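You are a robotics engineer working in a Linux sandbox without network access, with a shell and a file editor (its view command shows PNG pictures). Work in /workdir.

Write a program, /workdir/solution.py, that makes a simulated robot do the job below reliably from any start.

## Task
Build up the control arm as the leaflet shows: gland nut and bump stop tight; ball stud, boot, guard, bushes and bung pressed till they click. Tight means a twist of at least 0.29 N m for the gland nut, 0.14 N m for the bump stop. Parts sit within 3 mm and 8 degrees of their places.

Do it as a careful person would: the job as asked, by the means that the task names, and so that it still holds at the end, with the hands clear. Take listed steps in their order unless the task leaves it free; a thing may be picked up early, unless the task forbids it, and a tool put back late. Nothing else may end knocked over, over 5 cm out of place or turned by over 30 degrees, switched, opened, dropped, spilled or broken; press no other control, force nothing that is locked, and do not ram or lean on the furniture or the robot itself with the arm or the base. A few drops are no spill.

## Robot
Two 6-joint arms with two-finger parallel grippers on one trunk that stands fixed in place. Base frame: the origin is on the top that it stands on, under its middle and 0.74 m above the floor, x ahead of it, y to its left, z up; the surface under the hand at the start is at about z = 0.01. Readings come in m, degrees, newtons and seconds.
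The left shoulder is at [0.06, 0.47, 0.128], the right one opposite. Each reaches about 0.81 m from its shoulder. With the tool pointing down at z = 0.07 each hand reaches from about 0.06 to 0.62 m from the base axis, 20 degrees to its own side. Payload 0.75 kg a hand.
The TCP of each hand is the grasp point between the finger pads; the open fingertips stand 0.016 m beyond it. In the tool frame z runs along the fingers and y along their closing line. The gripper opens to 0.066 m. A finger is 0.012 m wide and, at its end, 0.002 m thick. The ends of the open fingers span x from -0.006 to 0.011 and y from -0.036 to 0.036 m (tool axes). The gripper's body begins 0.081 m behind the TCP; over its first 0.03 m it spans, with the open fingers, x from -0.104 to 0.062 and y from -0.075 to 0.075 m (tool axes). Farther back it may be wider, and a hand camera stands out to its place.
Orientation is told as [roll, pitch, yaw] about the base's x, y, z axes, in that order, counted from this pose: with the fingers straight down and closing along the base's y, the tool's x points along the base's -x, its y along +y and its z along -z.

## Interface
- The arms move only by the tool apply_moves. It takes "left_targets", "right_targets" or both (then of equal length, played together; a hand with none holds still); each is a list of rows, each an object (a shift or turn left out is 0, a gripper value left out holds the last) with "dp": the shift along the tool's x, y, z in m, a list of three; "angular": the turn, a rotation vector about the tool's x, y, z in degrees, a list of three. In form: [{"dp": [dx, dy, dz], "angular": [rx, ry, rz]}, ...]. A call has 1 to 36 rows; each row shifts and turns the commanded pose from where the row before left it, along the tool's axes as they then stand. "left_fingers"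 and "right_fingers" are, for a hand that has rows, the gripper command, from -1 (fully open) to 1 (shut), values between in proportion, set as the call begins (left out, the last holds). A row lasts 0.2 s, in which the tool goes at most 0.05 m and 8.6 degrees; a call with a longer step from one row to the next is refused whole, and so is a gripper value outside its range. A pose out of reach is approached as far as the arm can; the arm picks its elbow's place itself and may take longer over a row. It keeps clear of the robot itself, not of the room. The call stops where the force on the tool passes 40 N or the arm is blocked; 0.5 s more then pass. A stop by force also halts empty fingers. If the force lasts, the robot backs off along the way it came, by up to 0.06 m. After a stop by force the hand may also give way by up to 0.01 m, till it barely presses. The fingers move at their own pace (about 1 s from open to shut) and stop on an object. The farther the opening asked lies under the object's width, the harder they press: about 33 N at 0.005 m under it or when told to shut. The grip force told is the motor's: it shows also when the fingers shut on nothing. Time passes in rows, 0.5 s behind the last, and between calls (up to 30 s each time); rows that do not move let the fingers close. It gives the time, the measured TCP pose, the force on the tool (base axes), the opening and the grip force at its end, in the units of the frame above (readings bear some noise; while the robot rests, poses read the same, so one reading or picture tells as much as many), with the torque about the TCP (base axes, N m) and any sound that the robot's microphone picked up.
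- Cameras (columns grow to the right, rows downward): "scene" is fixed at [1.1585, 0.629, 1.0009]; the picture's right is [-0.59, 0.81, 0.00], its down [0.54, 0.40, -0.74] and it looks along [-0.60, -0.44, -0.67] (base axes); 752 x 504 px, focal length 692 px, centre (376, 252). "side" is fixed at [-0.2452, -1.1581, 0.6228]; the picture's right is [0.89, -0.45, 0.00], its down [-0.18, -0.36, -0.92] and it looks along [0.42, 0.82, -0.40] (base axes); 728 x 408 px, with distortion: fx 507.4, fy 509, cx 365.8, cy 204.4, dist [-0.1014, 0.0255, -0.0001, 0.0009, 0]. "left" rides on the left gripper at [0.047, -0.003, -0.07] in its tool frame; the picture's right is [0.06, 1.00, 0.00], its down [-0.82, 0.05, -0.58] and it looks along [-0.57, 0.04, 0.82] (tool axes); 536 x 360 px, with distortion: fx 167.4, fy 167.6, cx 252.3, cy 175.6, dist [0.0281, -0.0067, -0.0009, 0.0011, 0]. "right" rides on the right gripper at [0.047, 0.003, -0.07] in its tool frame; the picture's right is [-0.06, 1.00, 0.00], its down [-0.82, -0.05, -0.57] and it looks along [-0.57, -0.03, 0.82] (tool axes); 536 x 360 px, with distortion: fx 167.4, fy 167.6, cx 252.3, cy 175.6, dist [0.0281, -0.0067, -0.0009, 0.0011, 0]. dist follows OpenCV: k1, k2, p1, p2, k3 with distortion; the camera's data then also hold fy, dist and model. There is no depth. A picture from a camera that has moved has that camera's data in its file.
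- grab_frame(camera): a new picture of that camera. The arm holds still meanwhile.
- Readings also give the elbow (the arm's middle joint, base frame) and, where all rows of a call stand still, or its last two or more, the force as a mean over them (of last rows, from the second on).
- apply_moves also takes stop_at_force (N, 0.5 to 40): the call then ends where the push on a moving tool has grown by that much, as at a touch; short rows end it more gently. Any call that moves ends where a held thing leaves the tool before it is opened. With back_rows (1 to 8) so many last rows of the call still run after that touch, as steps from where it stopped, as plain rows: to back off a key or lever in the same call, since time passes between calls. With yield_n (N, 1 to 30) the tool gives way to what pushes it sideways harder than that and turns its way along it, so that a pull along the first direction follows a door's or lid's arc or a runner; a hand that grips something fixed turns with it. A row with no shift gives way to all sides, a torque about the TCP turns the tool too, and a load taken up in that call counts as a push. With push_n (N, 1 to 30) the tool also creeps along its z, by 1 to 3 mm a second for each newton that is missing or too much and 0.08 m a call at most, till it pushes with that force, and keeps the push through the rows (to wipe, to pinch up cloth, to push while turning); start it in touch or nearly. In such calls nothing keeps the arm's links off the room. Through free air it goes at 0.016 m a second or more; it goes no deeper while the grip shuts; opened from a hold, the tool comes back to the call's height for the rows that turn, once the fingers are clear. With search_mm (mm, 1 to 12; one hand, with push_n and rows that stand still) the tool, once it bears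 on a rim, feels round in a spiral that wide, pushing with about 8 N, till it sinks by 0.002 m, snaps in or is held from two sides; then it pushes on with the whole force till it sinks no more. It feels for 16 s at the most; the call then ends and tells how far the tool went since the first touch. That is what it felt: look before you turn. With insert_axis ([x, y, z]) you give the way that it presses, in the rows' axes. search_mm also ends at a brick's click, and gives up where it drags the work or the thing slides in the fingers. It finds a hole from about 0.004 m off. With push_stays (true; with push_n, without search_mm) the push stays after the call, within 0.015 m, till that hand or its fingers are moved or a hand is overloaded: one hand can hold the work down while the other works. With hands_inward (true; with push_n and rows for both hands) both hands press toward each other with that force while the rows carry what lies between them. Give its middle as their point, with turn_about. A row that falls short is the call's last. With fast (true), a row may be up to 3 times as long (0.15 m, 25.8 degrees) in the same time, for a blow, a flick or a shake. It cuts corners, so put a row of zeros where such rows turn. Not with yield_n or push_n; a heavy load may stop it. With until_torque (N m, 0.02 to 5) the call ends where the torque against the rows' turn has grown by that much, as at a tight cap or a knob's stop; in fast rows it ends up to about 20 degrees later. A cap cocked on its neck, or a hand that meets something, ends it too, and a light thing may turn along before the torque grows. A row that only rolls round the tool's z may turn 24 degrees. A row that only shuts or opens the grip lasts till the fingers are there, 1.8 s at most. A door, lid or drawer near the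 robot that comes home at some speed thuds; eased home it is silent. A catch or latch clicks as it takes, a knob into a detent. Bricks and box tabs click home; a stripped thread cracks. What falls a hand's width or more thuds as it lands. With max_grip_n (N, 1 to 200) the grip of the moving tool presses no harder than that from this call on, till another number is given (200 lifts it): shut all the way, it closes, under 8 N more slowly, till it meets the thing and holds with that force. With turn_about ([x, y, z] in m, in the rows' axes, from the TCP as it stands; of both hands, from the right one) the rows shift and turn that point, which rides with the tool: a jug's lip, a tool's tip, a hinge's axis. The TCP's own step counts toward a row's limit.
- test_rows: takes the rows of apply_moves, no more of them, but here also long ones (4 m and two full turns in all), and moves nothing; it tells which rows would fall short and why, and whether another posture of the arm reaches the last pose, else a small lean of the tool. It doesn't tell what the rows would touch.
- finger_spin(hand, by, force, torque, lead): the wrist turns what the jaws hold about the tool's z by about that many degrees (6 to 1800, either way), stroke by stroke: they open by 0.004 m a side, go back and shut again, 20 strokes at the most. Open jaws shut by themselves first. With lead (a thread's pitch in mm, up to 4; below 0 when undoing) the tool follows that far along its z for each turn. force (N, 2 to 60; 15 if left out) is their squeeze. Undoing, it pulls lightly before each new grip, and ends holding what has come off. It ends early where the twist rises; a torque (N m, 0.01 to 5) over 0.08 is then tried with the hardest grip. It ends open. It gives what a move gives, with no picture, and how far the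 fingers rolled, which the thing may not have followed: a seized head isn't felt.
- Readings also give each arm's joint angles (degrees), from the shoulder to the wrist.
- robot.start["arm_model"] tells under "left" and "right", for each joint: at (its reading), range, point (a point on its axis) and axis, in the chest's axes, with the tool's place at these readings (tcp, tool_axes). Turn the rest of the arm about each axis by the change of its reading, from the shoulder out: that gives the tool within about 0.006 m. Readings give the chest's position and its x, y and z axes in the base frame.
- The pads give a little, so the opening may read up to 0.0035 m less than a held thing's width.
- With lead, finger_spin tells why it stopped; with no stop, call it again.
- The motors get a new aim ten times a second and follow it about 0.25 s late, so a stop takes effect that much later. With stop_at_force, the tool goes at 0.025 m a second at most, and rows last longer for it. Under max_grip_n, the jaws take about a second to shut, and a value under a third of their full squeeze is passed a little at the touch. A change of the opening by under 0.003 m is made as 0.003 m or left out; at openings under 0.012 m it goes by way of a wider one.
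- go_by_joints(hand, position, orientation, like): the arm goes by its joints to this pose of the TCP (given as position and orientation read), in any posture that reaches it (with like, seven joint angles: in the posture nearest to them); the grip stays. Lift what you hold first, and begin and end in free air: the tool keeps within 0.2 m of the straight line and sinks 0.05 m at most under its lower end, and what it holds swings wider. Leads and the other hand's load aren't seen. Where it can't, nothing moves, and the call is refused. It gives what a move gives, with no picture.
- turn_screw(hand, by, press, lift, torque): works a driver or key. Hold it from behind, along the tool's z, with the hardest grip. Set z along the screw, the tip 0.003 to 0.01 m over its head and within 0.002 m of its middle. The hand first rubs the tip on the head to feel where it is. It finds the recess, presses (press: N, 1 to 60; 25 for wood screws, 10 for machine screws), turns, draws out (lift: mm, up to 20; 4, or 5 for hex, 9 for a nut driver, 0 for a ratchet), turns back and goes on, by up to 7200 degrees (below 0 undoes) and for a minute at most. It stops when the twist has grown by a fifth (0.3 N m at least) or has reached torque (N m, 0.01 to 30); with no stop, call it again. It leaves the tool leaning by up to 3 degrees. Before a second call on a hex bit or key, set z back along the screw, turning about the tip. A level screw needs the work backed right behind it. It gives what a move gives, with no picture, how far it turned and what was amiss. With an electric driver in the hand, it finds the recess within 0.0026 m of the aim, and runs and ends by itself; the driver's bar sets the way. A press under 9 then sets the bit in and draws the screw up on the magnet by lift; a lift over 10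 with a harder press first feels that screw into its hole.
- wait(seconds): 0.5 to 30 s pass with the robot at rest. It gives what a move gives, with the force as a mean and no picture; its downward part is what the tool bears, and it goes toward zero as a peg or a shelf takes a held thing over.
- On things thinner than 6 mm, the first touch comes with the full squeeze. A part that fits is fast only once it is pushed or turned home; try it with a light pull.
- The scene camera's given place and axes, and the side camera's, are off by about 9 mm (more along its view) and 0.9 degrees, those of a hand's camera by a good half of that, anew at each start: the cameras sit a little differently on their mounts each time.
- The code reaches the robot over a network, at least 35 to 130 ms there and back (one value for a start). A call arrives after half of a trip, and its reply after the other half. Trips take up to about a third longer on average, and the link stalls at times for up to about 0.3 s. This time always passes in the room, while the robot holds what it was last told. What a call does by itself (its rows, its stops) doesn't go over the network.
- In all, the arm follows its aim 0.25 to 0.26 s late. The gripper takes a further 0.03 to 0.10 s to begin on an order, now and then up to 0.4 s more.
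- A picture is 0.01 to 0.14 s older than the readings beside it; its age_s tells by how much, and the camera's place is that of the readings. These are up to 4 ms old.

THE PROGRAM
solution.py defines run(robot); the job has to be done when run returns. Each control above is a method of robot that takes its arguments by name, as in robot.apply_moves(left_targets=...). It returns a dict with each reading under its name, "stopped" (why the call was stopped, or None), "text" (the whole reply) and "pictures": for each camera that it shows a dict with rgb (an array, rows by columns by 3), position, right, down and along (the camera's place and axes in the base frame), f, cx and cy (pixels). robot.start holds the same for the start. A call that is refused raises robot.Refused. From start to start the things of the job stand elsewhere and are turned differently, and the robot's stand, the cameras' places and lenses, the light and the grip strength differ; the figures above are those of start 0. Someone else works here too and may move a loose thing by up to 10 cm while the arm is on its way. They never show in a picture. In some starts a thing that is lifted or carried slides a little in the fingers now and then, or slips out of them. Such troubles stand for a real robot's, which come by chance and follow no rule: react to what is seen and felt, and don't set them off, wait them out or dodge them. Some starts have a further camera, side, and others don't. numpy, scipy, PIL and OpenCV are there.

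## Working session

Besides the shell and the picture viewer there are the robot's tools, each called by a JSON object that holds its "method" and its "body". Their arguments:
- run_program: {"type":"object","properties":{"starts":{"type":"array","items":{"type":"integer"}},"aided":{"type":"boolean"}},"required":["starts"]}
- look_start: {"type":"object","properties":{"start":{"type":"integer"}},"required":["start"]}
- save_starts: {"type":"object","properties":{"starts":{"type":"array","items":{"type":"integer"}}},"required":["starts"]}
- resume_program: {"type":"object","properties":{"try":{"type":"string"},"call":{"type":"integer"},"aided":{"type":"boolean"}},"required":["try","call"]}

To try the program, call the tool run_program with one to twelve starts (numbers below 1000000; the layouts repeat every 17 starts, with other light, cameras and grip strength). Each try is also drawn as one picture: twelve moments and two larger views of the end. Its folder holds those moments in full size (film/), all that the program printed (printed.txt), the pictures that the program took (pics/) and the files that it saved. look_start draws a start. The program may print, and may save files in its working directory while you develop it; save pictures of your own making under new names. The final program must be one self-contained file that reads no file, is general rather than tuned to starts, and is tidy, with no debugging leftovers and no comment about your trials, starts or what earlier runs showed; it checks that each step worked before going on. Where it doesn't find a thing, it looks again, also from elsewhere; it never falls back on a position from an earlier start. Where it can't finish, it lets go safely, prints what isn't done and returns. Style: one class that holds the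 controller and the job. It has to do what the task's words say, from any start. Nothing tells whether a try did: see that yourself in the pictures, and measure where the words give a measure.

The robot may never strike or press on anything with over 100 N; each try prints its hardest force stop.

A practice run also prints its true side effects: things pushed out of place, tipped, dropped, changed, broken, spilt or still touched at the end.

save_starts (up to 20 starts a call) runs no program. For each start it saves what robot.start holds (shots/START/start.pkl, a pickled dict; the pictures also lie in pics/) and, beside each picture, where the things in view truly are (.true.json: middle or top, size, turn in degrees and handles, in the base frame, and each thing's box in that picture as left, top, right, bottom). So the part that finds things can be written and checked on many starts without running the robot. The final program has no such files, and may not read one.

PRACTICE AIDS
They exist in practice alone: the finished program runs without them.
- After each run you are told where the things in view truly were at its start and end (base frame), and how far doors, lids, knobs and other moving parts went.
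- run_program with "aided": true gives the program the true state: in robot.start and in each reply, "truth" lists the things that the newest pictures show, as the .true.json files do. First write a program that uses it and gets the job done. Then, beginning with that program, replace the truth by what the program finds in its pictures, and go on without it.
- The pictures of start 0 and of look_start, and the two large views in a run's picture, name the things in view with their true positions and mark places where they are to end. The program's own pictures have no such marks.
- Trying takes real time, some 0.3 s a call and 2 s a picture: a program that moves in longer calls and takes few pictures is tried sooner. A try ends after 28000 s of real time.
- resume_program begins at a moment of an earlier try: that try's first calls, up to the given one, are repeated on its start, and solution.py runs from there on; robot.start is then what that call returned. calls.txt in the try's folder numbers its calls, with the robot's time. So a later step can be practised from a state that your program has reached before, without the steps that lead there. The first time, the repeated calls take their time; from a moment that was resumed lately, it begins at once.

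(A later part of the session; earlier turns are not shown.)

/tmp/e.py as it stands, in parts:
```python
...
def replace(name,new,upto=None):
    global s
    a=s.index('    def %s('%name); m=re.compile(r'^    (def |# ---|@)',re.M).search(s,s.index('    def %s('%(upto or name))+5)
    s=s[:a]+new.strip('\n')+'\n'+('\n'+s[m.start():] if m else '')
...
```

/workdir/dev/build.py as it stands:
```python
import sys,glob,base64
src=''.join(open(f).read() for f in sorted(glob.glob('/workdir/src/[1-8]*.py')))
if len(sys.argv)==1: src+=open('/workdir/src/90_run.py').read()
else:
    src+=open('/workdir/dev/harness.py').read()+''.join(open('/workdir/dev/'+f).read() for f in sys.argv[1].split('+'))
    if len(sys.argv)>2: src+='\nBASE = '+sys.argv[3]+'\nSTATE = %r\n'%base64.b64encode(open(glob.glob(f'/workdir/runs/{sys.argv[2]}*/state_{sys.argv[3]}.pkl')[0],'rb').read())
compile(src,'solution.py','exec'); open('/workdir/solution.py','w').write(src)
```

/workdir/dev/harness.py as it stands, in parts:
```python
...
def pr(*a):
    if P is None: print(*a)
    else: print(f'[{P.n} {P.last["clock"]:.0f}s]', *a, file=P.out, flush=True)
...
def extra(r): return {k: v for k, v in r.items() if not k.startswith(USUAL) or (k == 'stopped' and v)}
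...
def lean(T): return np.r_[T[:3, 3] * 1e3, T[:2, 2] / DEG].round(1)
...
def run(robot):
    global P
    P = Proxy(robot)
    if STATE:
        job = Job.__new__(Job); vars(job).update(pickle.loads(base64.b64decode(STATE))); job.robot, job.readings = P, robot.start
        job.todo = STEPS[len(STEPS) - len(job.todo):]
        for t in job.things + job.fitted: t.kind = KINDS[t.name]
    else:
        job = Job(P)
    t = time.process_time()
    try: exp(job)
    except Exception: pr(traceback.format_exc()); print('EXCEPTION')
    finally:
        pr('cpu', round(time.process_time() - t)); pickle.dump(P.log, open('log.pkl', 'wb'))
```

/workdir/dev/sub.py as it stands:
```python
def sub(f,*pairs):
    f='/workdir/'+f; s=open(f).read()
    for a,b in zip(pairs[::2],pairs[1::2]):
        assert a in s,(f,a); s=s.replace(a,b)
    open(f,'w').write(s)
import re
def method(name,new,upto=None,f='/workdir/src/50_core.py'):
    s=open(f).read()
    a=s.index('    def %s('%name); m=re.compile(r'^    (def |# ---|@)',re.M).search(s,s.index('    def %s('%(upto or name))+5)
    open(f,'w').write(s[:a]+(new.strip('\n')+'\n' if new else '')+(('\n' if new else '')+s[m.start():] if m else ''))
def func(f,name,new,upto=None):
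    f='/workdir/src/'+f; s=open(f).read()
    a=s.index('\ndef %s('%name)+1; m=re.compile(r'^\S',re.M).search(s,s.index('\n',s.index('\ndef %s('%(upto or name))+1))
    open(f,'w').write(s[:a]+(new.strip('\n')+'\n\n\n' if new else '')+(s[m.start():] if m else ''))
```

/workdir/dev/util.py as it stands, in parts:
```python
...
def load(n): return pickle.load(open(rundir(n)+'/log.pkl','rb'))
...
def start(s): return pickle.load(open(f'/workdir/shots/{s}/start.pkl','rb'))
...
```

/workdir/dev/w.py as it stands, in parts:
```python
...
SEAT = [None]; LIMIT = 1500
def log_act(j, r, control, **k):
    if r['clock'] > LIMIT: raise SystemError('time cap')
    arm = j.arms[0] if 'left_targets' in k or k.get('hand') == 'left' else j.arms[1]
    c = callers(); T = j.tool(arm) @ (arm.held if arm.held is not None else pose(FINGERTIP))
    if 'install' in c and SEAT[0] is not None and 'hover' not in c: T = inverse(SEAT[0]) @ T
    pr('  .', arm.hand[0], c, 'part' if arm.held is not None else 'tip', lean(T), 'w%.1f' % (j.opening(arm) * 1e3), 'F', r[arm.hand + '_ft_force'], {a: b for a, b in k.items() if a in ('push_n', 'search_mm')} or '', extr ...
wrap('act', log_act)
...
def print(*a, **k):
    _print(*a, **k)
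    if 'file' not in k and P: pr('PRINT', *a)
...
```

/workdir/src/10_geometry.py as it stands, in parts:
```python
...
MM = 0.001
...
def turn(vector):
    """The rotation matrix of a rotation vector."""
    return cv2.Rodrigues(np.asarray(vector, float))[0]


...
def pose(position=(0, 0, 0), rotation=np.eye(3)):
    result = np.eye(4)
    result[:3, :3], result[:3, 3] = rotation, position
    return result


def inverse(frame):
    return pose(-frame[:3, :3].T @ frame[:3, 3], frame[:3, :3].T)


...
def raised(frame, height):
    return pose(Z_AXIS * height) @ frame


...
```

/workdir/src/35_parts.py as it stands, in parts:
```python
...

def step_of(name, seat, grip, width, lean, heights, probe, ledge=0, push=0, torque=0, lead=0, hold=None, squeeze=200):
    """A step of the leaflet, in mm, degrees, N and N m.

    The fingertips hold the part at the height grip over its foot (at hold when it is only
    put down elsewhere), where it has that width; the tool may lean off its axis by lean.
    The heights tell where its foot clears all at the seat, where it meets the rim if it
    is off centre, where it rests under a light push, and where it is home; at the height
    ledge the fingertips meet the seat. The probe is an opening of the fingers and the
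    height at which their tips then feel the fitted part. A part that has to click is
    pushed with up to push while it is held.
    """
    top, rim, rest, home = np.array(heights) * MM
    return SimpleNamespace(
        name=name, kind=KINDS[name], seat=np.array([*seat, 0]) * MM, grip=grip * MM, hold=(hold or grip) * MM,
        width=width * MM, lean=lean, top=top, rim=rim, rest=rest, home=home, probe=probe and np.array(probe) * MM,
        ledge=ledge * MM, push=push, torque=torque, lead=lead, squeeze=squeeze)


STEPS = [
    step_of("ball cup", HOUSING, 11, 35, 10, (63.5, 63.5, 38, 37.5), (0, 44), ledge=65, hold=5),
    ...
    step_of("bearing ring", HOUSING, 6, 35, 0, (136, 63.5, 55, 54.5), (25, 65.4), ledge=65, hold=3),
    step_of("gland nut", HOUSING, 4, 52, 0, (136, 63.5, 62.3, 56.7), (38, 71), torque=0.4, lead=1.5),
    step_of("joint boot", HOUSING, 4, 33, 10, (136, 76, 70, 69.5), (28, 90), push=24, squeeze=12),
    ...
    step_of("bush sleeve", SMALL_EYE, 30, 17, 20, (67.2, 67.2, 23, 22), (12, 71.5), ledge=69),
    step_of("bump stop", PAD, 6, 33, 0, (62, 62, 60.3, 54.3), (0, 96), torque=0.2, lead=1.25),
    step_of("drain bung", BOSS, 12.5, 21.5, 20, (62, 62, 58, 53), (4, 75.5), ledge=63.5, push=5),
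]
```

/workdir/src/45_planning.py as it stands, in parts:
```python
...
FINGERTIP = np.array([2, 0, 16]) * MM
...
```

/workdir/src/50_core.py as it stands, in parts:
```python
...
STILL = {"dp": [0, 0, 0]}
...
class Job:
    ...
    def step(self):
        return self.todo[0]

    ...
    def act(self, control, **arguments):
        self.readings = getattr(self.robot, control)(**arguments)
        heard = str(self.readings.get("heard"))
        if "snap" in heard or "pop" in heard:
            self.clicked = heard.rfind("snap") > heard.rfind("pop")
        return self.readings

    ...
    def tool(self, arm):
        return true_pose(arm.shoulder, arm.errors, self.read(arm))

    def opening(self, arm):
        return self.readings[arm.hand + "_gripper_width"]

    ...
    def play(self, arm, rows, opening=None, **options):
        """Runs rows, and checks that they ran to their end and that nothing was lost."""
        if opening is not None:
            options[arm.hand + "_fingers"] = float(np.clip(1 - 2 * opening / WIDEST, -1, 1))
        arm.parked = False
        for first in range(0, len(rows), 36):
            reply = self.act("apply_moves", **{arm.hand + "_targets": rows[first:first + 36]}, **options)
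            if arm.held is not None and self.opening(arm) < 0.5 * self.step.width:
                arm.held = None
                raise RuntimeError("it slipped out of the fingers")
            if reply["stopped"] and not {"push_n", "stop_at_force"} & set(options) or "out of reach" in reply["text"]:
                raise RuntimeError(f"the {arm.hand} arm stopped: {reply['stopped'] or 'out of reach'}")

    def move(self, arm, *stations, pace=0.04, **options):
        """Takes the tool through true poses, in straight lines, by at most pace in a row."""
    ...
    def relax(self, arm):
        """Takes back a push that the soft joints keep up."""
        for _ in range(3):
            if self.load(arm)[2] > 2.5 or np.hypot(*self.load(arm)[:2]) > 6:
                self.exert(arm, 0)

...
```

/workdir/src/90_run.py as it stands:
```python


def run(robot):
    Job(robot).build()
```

```bash
cd /workdir/dev; W=190 ./lg 15 10 414 700 | grep -v 'pick/sink'
```

```text
[414 694s] CHECKPOINT 414 STEP bump stop
[414 694s] plan bstop(0.390,-0.304)0.91 right fit cost 0.3 lean 0 q [27. 14. 113. 0. 53. -48.]
[415 696s] . r approach/travel tip [391. -299.8 95.3 0.2 1.8] w65.5 F [0.8, 0.1, 2.4] 
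[416 696s] scan + bstop(0.390,-0.304)0.81 -
[417 698s] . r pick tip [390.6 -303.3 55.6 0.3 0.2] w65.5 F [0.0, 0.6, 1.6] 
[418 698s] close bstop(0.390,-0.304)0.82 lift 0.4 [([0.39, -0.303, 0.02], 0)]
[424 704s] . r pick/exert tip [391.3 -305.6 5.3 0.2 -0.3] w32.9 F [-2.1, -1.7, 1.9] 
[425 705s] . r pick tip [391.3 -305.6 5.3 0.2 -0.3] w32.9 F [-1.6, -1.2, 1.7] 
[426 706s] . r pick/lift part [388.6 -305.1 30.3 1.2 0.4] w32.9 F [0.6, 1.0, -2.4] 
[427 706s] inhand ('0.92/55', [-0.6, -0.0, -0.7, -0.1, 0.6, -0.0]) ('0.87/52', [-0.5, -0.0, -0.4, -0.0, 1.4, -0.0]) grip 4.1 at [0.389, -0.304, 0.051] [([0.39, -0.305, 0.05], 1)]
[428 710s] . r hover/travel part [234.2 5.3 111.7 -1.4 -0.4] w32.9 F [0.2, 0.2, 0.4] 
[429 712s] . r hover part [233.4 5.4 76.3 -0.4 0.1] w32.9 F [-0.3, 0.0, 1.8] 
[430 712s] inhand ('0.92/55', [0.2, 0.1, -0.1, 0.0, 0.4, -0.0]) ('0.88/53', [0.3, 0.0, 0.1, 0.0, 1.1, -0.0]) grip 4.0 at [0.233, 0.005, 0.096] [([0.234, 0.006, 0.095], 1)]
[430 712s] local [0.4 0.3 -0.1 -0.2 0.2] 0.68/99
[431 713s] . r engage/sink part [-0.7 -1. 68.7 0.2 0.4] w32.9 F [-0.9, 0.3, 0.1] 
[432 714s] . r engage/sink part [0.1 -0.3 64.7 -0. -0.2] w32.9 F [0.9, 1.6, 0.8] 
[433 714s] . r engage/sink part [0.2 -0. 63. -0. -0.3] w32.9 F [-0.3, 0.4, 1.4] 
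[434 716s] . r engage/press part [-0.5 -0.1 60.9 0.1 -0.3] w32.9 F [-2.1, -2.9, 4.0] {'push_n': 5} 
[435 740s] . r screw tip [-1.8 1.2 67.2 0.4 0.5] w66.0 F [0.3, 0.6, 0.8] {'fingers rolled': 300.0, 'strokes': 3}
[436 741s] . r screw tip [-2.3 1. 68.5 0.1 0.2] w66.0 F [-2.4, -3.1, 0.4] 
[437 770s] . r screw tip [-3.4 0.9 67.2 0. -0.5] w51.1 F [-1.2, -3.3, -0.7] {'fingers rolled': 300.0, 'strokes': 3}
[438 771s] . r screw tip [-1.8 3.3 66.1 -0.1 0.3] w51.1 F [1.4, 1.5, 0.7] 
[439 852s] . r screw tip [-1.5 -2.9 55.6 -1. -0.9] w65.5 F [1.6, 4.1, -0.5] {'fingers rolled': 286.0, 'strokes': 4}
[440 853s] . r screw tip [-0.6 -3.1 59.4 -0.7 -0.6] w65.5 F [1.3, 3.9, 0.0] 
[441 881s] . r screw tip [-5.8 0.8 51.8 -0.1 0.2] w50.6 F [0.9, 0.6, -0.3] {'stopped': 'the twist at the wrist rose to the torque asked for', 'fingers rolled': 210.0, 'strokes': 4}
[442 882s] . r let_go tip [-5.9 0.5 51.7 -0.1 0.2] w54.7 F [-0.9, -1.5, -0.8] 
[443 884s] . r let_go/lift tip [-5.9 -0.6 100. -0.5 -1.2] w54.7 F [0.4, 1.0, -2.3] 
[444 884s] . r probe tip [-0.1 -1.1 111.8 -0.5 -0.9] w0.0 F [-0.7, -0.5, -1.9] 
[445 885s] . r probe tip [-0.1 -1. 112.2 -0.5 -0.9] w0.0 F [-0.4, 0.0, -0.9] 
[446 886s] . r probe/sink tip [1.3 2.2 111.8 -0.1 -0.1] w0.0 F [1.9, 4.2, 0.8] 
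[447 887s] . r probe/sink tip [0.9 0. 108.2 -0.2 -0.6] w0.0 F [0.7, 1.7, 1.6] 
[448 888s] . r probe/sink tip [0.5 -1.2 103.8 -0.4 -1.1] w0.0 F [-0.7, -0.2, 1.9] 
[449 889s] . r probe/sink tip [0.7 -0.1 98. -0.4 -1.] w0.0 F [0.3, 1.2, 1.0] 
[450 890s] . r probe/sink tip [0.5 0.1 96.8 -0.3 -0.8] w0.0 F [-0.7, -1.7, 12.3] 
[451 891s] . r probe/let_go/relax/exert tip [-0.1 0.7 97.6 -0.6 -0.6] w0.0 F [-1.4, -2.3, -1.9] 
[452 892s] . r probe/let_go tip [0. 1.1 98. -0.6 -0.6] w4.1 F [-1.5, -3.8, -0.8] 
[453 893s] . r probe/let_go/lift tip [-0.3 0.5 107.5 -0.7 -1.] w4.1 F [-1.3, -1.9, -1.4] 
[454 894s] . r lift tip [0.2 1. 113.2 -0.7 -0.9] w4.1 F [0.2, -0.7, -0.8] 
[454 894s] CHECKPOINT 454 STEP drain bung
[454 894s] plan dbung(0.444,-0.161)0.95 right fit cost 0.5 lean 0 q [39. 34. 78. 0. 67. -6.]
[455 898s] . r approach/travel tip [444.7 -157.1 79.9 -0.1 1.1] w65.5 F [0.4, 1.0, 1.3] 
[456 898s] scan + dbung(0.443,-0.161)1.00 -
[457 900s] . r pick tip [444.2 -160.9 32.7 0.1 0.4] w65.5 F [0.5, 0.3, 1.5] 
[458 900s] close dbung(0.443,-0.161)0.00 lift -0.0 [([0.427, -0.209, 0.01], 0)]
[458 900s] PRINT drain bung: the fingers didn't get round it; trying again
[459 901s] . r recover/let_go tip [444.2 -161. 32.4 0.1 0.4] w65.5 F [0.4, -0.1, 0.8] 
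[460 903s] . r recover/let_go/lift tip [442. -162.3 149.1 -1.4 -1.] w65.5 F [0.6, 0.5, -2.2] 
[460 903s] plan dbung(0.443,-0.161)1.00 right fit cost 0.4 lean 0 q [39. 34. 79. 0. 67. -6.]
[461 904s] . r approach/travel tip [443.3 -157.4 82.1 1.1 0.8] w65.5 F [2.4, 2.0, 0.3] 
[462 904s] scan + dbung(0.427,-0.210)1.00 - dbung(0.443,-0.161)1.00
[462 904s] plan dbung(0.427,-0.210)1.00 right fit cost 0.5 lean 0 q [35. 27. 92. 0. 62. 5.]
[463 906s] . r approach/travel tip [427.9 -210.6 66.8 -0.5 -0.3] w65.5 F [4.4, 3.7, 0.4] 
[464 906s] scan + dbung(0.427,-0.209)1.00 -
[465 908s] . r pick tip [429.4 -209.5 42.3 0.9 0.8] w65.5 F [0.3, -0.5, 0.8] 
[466 908s] close dbung(0.427,-0.209)1.00 lift 0.1 [([0.427, -0.209, 0.01], 0)]
[470 912s] . r pick/exert tip [425.9 -208.2 11.3 0. 0.] w21.6 F [-0.7, -0.7, 0.9] 
[471 913s] . r pick tip [425.9 -208.2 11.3 -0. 0.] w21.6 F [-0.8, -0.5, 2.6] 
[472 914s] . r pick/lift part [422.5 -210.5 26.9 1.2 0.9] w21.6 F [0.3, 0.2, -3.1] 
[473 914s] inhand ('1.00/26', [-0.2, -0.0, -0.6, 0.0, -0.0, 0.0]) ('1.00/26', [0.0, -0.0, -1.0, 0.0, -0.5, 0.0]) grip 10.6 at [0.423, -0.21, 0.037] [([0.424, -0.21, 0.037], 2)]
[474 916s] . r hover/travel part [288.3 -124.3 111.4 -1.2 -0.4] w21.6 F [1.4, 2.6, 0.3] 
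[475 918s] . r hover part [288.7 -125.7 81.9 -0.9 -0.6] w21.6 F [0.1, 0.9, 2.2] 
[476 918s] inhand ('1.00/26', [0.6, 0.1, -1.0, 0.0, -0.1, -0.0]) ('1.00/26', [1.1, 0.2, -2.1, 0.0, -0.9, -0.0]) grip 9.5 at [0.288, -0.126, 0.093] [([0.289, -0.124, 0.091], 1)]
[476 918s] local [-0.4 -0.9 0.6 0.1 0.1] 0.63/165
[477 919s] . r engage/sink part [-0. 0.7 73.8 0.2 -0.2] w21.6 F [-0.7, 0.9, 1.6] 
[478 920s] . r engage/sink part [-0.9 -0.5 66.1 0.3 -0.2] w21.6 F [-0.7, -0.7, 1.0] 
[479 921s] . r engage/sink part [0.3 -1.8 62.7 0.2 0.4] w21.6 F [-1.0, -2.4, 2.9] 
[480 922s] . r engage/sink part [-0.7 0.8 62.2 -0. 0.] w21.6 F [-1.3, -2.7, 5.9] 
[481 922s] . r engage/sink part [-0.7 0.6 61. -0.2 -0.] w21.6 F [-2.1, -2.3, 7.2] 
[482 924s] . r engage/press part [-0.8 0.5 60.9 -0.2 -0.] w21.6 F [-2.1, 0.5, 5.8] {'push_n': 5} 
[483 941s] . r engage/press part [-0.8 0.5 57.9 -0.4 0.2] w21.6 F [-1.1, -0.7, 10.2] {'push_n': 7, 'search_mm': 3} {'the right tool went since the first touch': [-0.0001, 0.0001, -0.0029]}
[484 942s] . r let_go/relax/exert part [-0.7 0.5 58.4 -0.3 0.2] w21.6 F [-3.2, -4.2, -0.5] 
[485 943s] . r let_go tip [-0.4 2.7 69.3 0.3 0.1] w43.4 F [0.4, 0.5, -0.6] 
[486 944s] . r let_go/lift tip [-1.1 1.3 82.2 -0.1 -0.7] w43.4 F [-0.9, -0.9, -1.6] 
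[487 945s] . r probe tip [-1.5 1. 88.7 0. -0.6] w5.0 F [0.0, 0.5, -2.6] 
[488 945s] . r probe tip [-1.3 1.5 89.8 0.1 -0.5] w5.0 F [-0.2, 1.2, -2.5] 
[489 946s] . r probe/sink tip [1. 2.4 89.9 0.2 0.1] w5.0 F [0.4, 0.5, 0.1] 
[490 947s] . r probe/sink tip [-0.4 0.4 84.3 0.1 -0.1] w5.0 F [0.4, 0.8, 0.9] 
[491 948s] . r probe/sink tip [-0.8 -0. 80.5 -0. -0.4] w5.0 F [-1.2, -1.0, 4.5] 
[492 949s] . r probe/sink tip [1. -2.1 78.5 0.1 -1.1] w5.0 F [-3.3, -5.1, 7.5] 
[493 950s] . r probe/press_home/exert tip [-0.4 -4.7 76.1 -0.2 -1.6] w5.0 F [3.8, 5.2, 12.6] 
[494 951s] . r probe/press_home/exert tip [0.1 -3.3 73.3 -0. -1.7] w5.0 F [-0.5, -0.2, 17.7] {'heard': 'snap'}
[495 952s] . r probe/let_go/relax/exert tip [0.7 -2.1 73.9 -0. -1.2] w5.0 F [-1.8, -3.3, 0.5] 
[496 953s] . r probe/let_go tip [1.4 -0.7 74. 0.2 -1.] w7.9 F [-1.4, -1.5, 0.0] 
[497 954s] . r probe/let_go/lift tip [1.1 -1. 83.3 -0.3 -1.8] w7.9 F [0.1, 0.6, -1.7] 
[498 954s] . r lift tip [0.7 -1.3 87.7 -0.4 -2.] w7.9 F [0.0, 0.7, -2.0] 
[498 954s] PRINT The control arm is built up.
[499 958s] . r park/travel tip [319.5 -500.2 205.7 0.4 2.] w7.9 F [2.8, -0.5, 0.8] 
[499 958s] cpu 3
```

```bash
cd /workdir/dev; python3 -c "
from util import *
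s=start(0)['arm_model']['left']; print(s['range'])"; cat > x7.py <<'E'
def roll(j, arm, angle, pace=24, **k):
    n = 1 + int(abs(angle) / pace)
    j.act("apply_moves", **{arm.hand + "_targets": [{"angular": [0, 0, angle / n]}] * n}, **k)
    pr('   q6', j.readings[arm.hand + '_joint angles'][6], 'T', j.load(arm)[3:], 'grip', j.readings[arm.hand + '_grasp_force'])
def exp(j):
    arm = j.arms[1]; step = j.step; seat = j.fixture @ pose(step.seat); SEAT[0] = seat
    q6 = lambda: j.readings[arm.hand + '_joint angles'][6]
    foot = step.rest; total = 0
    def install():
        pass
    for k in range(8):
        j.play(arm, [STILL], 0, max_grip_n=12)
        a = q6(); roll(j, arm, 150 - a, until_torque=0.12); total += q6() - a
        foot = max(step.rest - 1.5 * MM * total / 360, step.home)
        pr('stroke', total, lean(inverse(seat) @ j.tool(arm) @ pose((0, 0, .016))))
        if j.readings['stopped']: break
        j.relax(arm); j.play(arm, [STILL], step.width + 0.016)
        roll(j, arm, -150 - q6())
        for _ in range(2):
            rotation = j.tool(arm)[:3, :3]
            centred = pose(seat[:3, 3], turn(np.cross(seat[:3, 2], rotation[:, 2])) @ rotation)
            j.move(arm, raised(centred, foot + step.grip + FINGERTIP[2]), pace=0.003)
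            pr('centred', lean(inverse(seat) @ j.tool(arm) @ pose((0, 0, .016))))
    j.play(arm, [STILL] * 3, 0, max_grip_n=200)
    for k in range(14): roll(j, arm, 2 if k < 6 else 5)
E
python3 build.py w.py+x7.py 014_start10 414; sed -n '18,23p' ../runs/015_start10/calls.txt
```

```text
[[-175.0, 175.0], [-104.0, 70.0], [0.0, 0.0], [2.0, 178.0], [-175.0, 175.0], [-105.0, 126.0], [-175.0, 175.0]]
18 29.4 s apply_moves
19 29.4 s grab_frame
20 32.2 s apply_moves
21 32.3 s grab_frame
22 34.1 s apply_moves
23 34.1 s grab_frame
```

{"method": "resume_program", "body": {"try": "015_start10", "call": 434, "aided": true}}

```text
start 10: the program ran to its end; ended at 784 s after 48 calls; force stops 0; side effects: ca stop is still touched; picture: runs/016_start10/film.png
truly, at the start (base frame, m): ball cup middle [0.542, 0.347, 0.009], turned -115.0 degrees; bearing ring middle [0.202, 0.286, 0.005], turned -27.0 degrees; bush sleeve middle [0.17, -0.265, 0.024], turned -87.0 degrees; bush sleeve middle [0.395, -0.374, 0.024], turned 140.0 degrees; ball stud middle [0.116, 0.257, 0.047], turned 169.0 degrees; gland nut middle [0.425, 0.029, 0.009], turned 66.0 degrees; joint boot middle [0.397, 0.196, 0.012], turned -87.0 degrees; stud guard middle [0.433, 0.275, 0.033], turned 174.0 degrees; small arm bush middle [0.202, -0.373, 0.022], turned -90.0 degrees; large arm bush middle [0.126, -0.107, 0.022], turned -159.0 degrees; bump stop middle [0.39, -0.303, 0.02], turned -108.0 degrees; drain bung middle [0.443, -0.16, 0.01], turned -138.0 degrees; leaflet middle [0.594, -0.062, 0.133], turned -95.0 degrees
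truly, at the end (base frame, m): bush sleeve middle [0.21, -0.135, 0.046], turned -72.0 degrees; bush sleeve middle [0.335, -0.205, 0.046], turned 124.0 degrees; gland nut middle [0.235, 0.1, 0.065], turned 12.0 degrees; stud guard middle [0.235, 0.099, 0.104], turned 143.0 degrees; small arm bush middle [0.21, -0.135, 0.045], turned -60.0 degrees; large arm bush middle [0.335, -0.205, 0.045], turned 125.0 degrees; bump stop middle [0.233, 0.005, 0.074], turned -110.0 degrees; drain bung middle [0.443, -0.16, 0.01], turned -138.0 degrees; leaflet middle [0.594, -0.062, 0.133], turned -95.0 degrees
```

```bash
cd /workdir/dev; W=190 ./lg 16 10 0 700 
```

```text
[415 717s] . r tip [232.2 2.8 64.6 0.6 0.6] w33.1 F [-1.2, -3.4, 1.4] 
[416 719s] . r tip [232.3 4.3 64.2 0.3 0.] w33.1 F [-2.8, -4.0, 6.0] 
[416 719s] q6 149.4 T [-0.03 -0.05 0.04] grip 12.9
[416 719s] stroke 154.20000000000002 [-0. -1.9 64.2 0.3 0.]
[417 720s] . r relax/exert tip [232.3 4.3 64.2 0.3 0.] w33.1 F [-2.0, -2.5, -2.3] 
[418 721s] . r tip [232.1 3.8 64.3 0.3 -0.1] w49.2 F [-1.2, -1.8, -0.1] 
[419 724s] . r tip [234. 3.3 64.3 0.2 -0.] w49.2 F [-0.6, -1.8, -0.5] 
[419 724s] q6 -149.4 T [0.11 -0.01 0.] grip 0.0
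[420 725s] . r tip [234.5 4.9 67.8 0.3 0.2] w49.2 F [-1.6, -4.1, -0.4] 
[420 725s] centred [0.3 -0.6 67.8 0.3 0.2]
[421 726s] . r tip [234.5 5.2 68.1 0.3 0.2] w49.2 F [0.2, -2.1, 0.9] 
[421 726s] centred [0.3 -0.3 68.1 0.3 0.2]
[422 727s] . r tip [234.6 5.4 66.5 0. -0.2] w33.1 F [-1.9, -4.1, 1.4] 
[423 730s] . r tip [231.8 6.3 65.4 -0.1 -0.2] w33.1 F [-0.8, -2.5, 0.1] 
[423 730s] q6 149.0 T [-0.02 0.08 -0.01] grip 10.4
[423 730s] stroke 453.0 [-0.6 0.1 65.4 -0.1 -0.2]
[424 731s] . r tip [232.1 6.8 65.9 -0.1 -0.1] w49.2 F [0.1, -1.1, -0.4] 
[425 735s] . r tip [234.1 6.7 65.9 -0.1 0.1] w49.2 F [-0.9, -3.5, -0.9] 
[425 735s] q6 -149.7 T [0.07 -0.03 -0.01] grip 0.0
[426 736s] . r tip [233.9 6.7 65.9 -0.2 0.1] w49.2 F [0.1, -2.1, -0.5] 
[426 736s] centred [-0.3 1.2 65.9 -0.2 0.1]
[427 736s] . r tip [234.8 6.8 64.6 0.1 0.2] w49.2 F [0.6, 1.2, 1.2] 
[427 736s] centred [0.5 1.3 64.6 0.1 0.2]
[428 738s] . r tip [234.7 5.4 61.5 0.1 0.] w33.4 F [0.4, 0.2, 0.8] 
[429 741s] . r tip [231.8 6.3 61.1 0.2 0.] w33.4 F [1.9, 4.4, -0.5] 
[429 741s] q6 149.3 T [-0.04 -0.02 0.04] grip 10.4
[429 741s] stroke 752.1 [-0.6 0.2 61.1 0.2 0.]
[430 742s] . r tip [231.7 6.2 61. 0.1 -0.] w49.2 F [-0.2, 1.0, 0.2] 
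[431 745s] . r tip [233.1 4.3 61. -0. -0.4] w49.2 F [0.9, 0.9, 1.0] 
[431 745s] q6 -149.4 T [-0.06 -0.03 0.04] grip 0.0
[432 746s] . r tip [233.1 4.4 61. -0. -0.4] w49.2 F [-0.8, -3.7, -0.7] 
[432 746s] centred [-1.1 -1.1 61. -0. -0.4]
[433 747s] . r tip [235. 6.5 62.8 0.1 0.3] w49.2 F [0.0, 1.1, -1.3] 
[433 747s] centred [0.8 1. 62.8 0.1 0.3]
[434 748s] . r tip [235.7 6.3 62.9 0.1 0.3] w33.4 F [-1.4, -1.3, -0.7] 
[435 752s] . r tip [231.8 7.5 62.1 -0.1 0.2] w33.4 F [-0.4, 0.1, 0.1] 
[435 752s] q6 149.1 T [0.03 0.03 0.03] grip 10.2
[435 752s] stroke 1050.9 [-0.5 1.3 62.1 -0.1 0.2]
[436 753s] . r tip [233.2 7. 62.2 -0.1 0.1] w49.4 F [-0.7, -0.9, 0.1] 
[437 756s] . r tip [235.5 5.9 62.6 0. 0.1] w49.4 F [-1.0, -2.8, -1.9] 
[437 756s] q6 -149.3 T [0.04 0.03 -0.03] grip 0.1
[438 757s] . r tip [235.8 5.8 61.9 -0.1 0.1] w49.4 F [1.9, 3.3, 0.3] 
[438 757s] centred [1.5 0.3 61.9 -0.1 0.1]
[439 758s] . r tip [235.5 5.5 60.7 -0.1 -0.] w49.4 F [0.5, 3.4, 0.5] 
[439 758s] centred [1.2 0.1 60.7 -0.1 -0.]
[440 759s] . r tip [234.2 5. 59.9 -0.1 -0.] w33.4 F [2.0, 4.0, 0.4] 
[441 762s] . r tip [231.9 5.9 59.2 -0.1 -0.1] w33.4 F [1.2, 4.0, -1.3] 
[441 762s] q6 149.2 T [0.01 0.05 0.04] grip 10.5
[441 762s] stroke 1349.5 [-0.5 -0.3 59.2 -0.1 -0.1]
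[442 763s] . r tip [231.8 5.5 59.3 -0.1 -0.2] w49.2 F [1.2, -0.3, -0.8] 
[443 767s] . r tip [233.7 4.4 60.1 -0.1 -0.3] w49.2 F [0.9, -0.1, -1.6] 
[443 767s] q6 -149.3 T [0. 0. 0.01] grip 0.0
[444 767s] . r tip [233.9 5.1 61.2 -0.1 -0.1] w49.2 F [-1.3, -2.0, -2.1] 
[444 767s] centred [-0.4 -0.4 61.2 -0.1 -0.1]
[445 768s] . r tip [234.4 5.4 61.4 0.1 -0.2] w49.2 F [-0.6, -0.1, -0.7] 
[445 768s] centred [0.1 -0.1 61.4 0.1 -0.2]
[446 770s] . r tip [236. 6.5 61.6 0.3 0.3] w32.9 F [1.1, 1.5, -0.5] 
[447 772s] . r tip [235.2 0.3 61. 0. -0.6] w32.4 F [-1.3, -1.1, 0.0] {'stopped': 'stopped in row 5 (right hand): the torque grew by the amount asked; the commanded pose is now the measured o
[447 772s] q6 -62.0 T [0.02 0.05 -0.2] grip 10.1
[447 772s] stroke 1437.0 [1.1 -2.4 60.9 0. -0.6]
[448 773s] . r tip [235.2 0.3 60.9 0.1 -0.5] w31.9 F [-0.6, 2.7, 3.3] 
[449 773s] . r tip [235.2 0.3 60.9 0. -0.4] w31.9 F [0.0, -0.4, -0.1] 
[449 773s] q6 -62.5 T [0.08 -0.04 0.13] grip 28.1
[450 774s] . r tip [235.1 0.2 60.9 0. -0.5] w31.9 F [-0.7, -1.1, -0.3] 
[450 774s] q6 -61.1 T [0.1 0.04 0.13] grip 28.6
[451 775s] . r tip [235. 0.2 60.9 -0. -0.5] w31.9 F [-0.4, -0.8, -0.1] 
[451 775s] q6 -59.1 T [0.08 0.06 0.2] grip 28.2
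[452 776s] . r tip [234.9 0. 60.9 0. -0.5] w31.9 F [-0.9, -1.7, -0.3] 
[452 776s] q6 -57.4 T [0.11 0.02 0.23] grip 28.7
[453 776s] . r tip [234.8 -0. 60.9 -0. -0.5] w31.9 F [-0.5, -0.8, 0.3] 
[453 776s] q6 -55.6 T [0.15 0.01 0.24] grip 27.6
[454 777s] . r tip [234.7 -0.1 61. 0. -0.6] w31.9 F [0.1, -0.3, 0.7] 
[454 777s] q6 -53.5 T [0.12 0.01 0.24] grip 28.7
[455 778s] . r tip [234.3 -0.4 60.9 0. -0.6] w31.9 F [-0.9, -2.1, 3.8] 
[455 778s] q6 -48.8 T [0.03 0. 0.27] grip 28.6
[456 778s] . r tip [234.3 -0.4 60.8 -0. -0.6] w31.9 F [0.3, 0.6, 2.2] 
[456 778s] q6 -45.3 T [-0.12 0.05 0.51] grip 28.2
[457 779s] . r tip [234.2 -0.6 60.8 0. -0.7] w31.9 F [0.1, -2.7, 1.3] 
[457 779s] q6 -40.9 T [0.19 -0.08 0.54] grip 28.5
[458 780s] . r tip [234.1 -2.6 60.8 -0.1 -1.1] w32.2 F [-2.4, -8.5, -0.7] 
[458 780s] q6 -34.4 T [0.07 -0.07 0.2] grip 28.7
[459 781s] . r tip [233.7 -3.9 60.8 -0.2 -1.4] w31.2 F [-3.4, -8.9, 4.8] 
[459 781s] q6 -29.4 T [-0.07 0.09 0.35] grip 25.9
[460 782s] . r tip [233.2 -5.5 60.9 -0.3 -1.8] w30.7 F [-3.5, -10.8, 4.5] 
[460 782s] q6 -24.9 T [-0.02 0.1 0.45] grip 24.3
[461 782s] . r tip [233.1 -6.6 60.6 -0.3 -1.9] w30.7 F [-4.4, -11.0, 8.9] 
[461 782s] q6 -20.7 T [-0.17 0.18 0.58] grip 23.8
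[462 784s] . r tip [231.1 -8.2 60.7 -0.6 -2.2] w28.6 F [-4.8, -12.6, 8.1] 
[462 784s] q6 -14.3 T [-0.26 0.2 0.35] grip 23.8
[462 784s] cpu 0
```

```bash
cd /workdir/dev; cat > ed.py <<'E'
from sub import *
method('screw','''
    def roll(self, arm, angle, **options):
        """Turns the wrist by an angle, as far as it can go; tells how far that was (degrees)."""
        before = self.readings[arm.hand + "_joint angles"][-1]
        angle = np.clip(before + angle, -160, 160) - before
        count = 1 + int(abs(angle) / 24)
        self.play(arm, [{"angular": [0, 0, float(angle / count)]}] * count, **options)
        return self.readings[arm.hand + "_joint angles"][-1] - before

    def tighten(self, arm):
        """Turns on little by little with the hardest grip; tells whether the twist was reached."""
        self.play(arm, [STILL] * 2, 0, max_grip_n=200)
        twists = [0]
        while len(twists) < 12 and min(twists[-2:]) < self.step.torque:
            self.roll(arm, 2.5)
            twists.append(self.load(arm)[5])
        return min(twists[-2:]) >= self.step.torque

    def screw(self, arm, seat):
        """Turns the part down its thread, stroke by stroke; tells whether it came tight."""
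        step, foot, stops, arm.held = self.step, self.step.rest, 0, None
        for _ in range(12):
            self.play(arm, [STILL], 0, max_grip_n=20)
            if abs(self.opening(arm) - step.width) > 0.004:
                return False
            foot -= self.roll(arm, 280, until_torque=0.1) / 360 * PITCH
            if self.readings["stopped"]:
                stops += 1
                # A part that binds high on its thread is first turned back, to let it right itself.
                if foot > step.home + 0.002 and stops < 3:
                    foot -= self.roll(arm, -120) / 360 * PITCH
                elif self.tighten(arm):
                    return True
            self.relax(arm)
            self.play(arm, [STILL], step.width + 0.016)
            self.roll(arm, -320)
            for _ in range(2):
                rotation = self.tool(arm)[:3, :3]
                centred = pose(seat[:3, 3], turn(np.cross(seat[:3, 2], rotation[:, 2])) @ rotation)
                self.move(arm, raised(centred, max(foot, step.home) + 6 * MM + FINGERTIP[2]), pace=0.003)
        return False
''')
sub('src/50_core.py','{"push_n", "stop_at_force"}','{"push_n", "stop_at_force", "until_torque"}',
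'''            if self.load(arm)[2] > 2.5 or''','''            if self.load(arm)[2] > 3 or''')
sub('src/35_parts.py',', lead=0,',',',', lead=lead',"",', lead=1.5','',', lead=1.25','','STEPS = [','PITCH = 1.5 * MM\nSTEPS = [','torque=0.4','torque=0.38',
'BOSS, 12.5,','BOSS, 13.5,','ledge=63.5, push=5','ledge=63.5, push=22')
sub('dev/w.py',"'F', r[arm.hand + '_ft_force'], ","'F', r[arm.hand + '_ft_force'], *(['Tz', j.load(arm)[5], 'q6', r[arm.hand + '_joint angles'][-1]] if 'screw' in c else []), ",
"extra(r) or '')","str(extra(r) or '').replace('stopped in ', '')[:90])")
sub('dev/harness.py',"pr('cpu', round(time.process_time() - t));","import resource; pr('cpu', round(time.process_time() - t), 'MB', resource.getrusage(0).ru_maxrss >> 10);")
E
python3 ed.py; python3 build.py w.py
```

```text
(no output)
```

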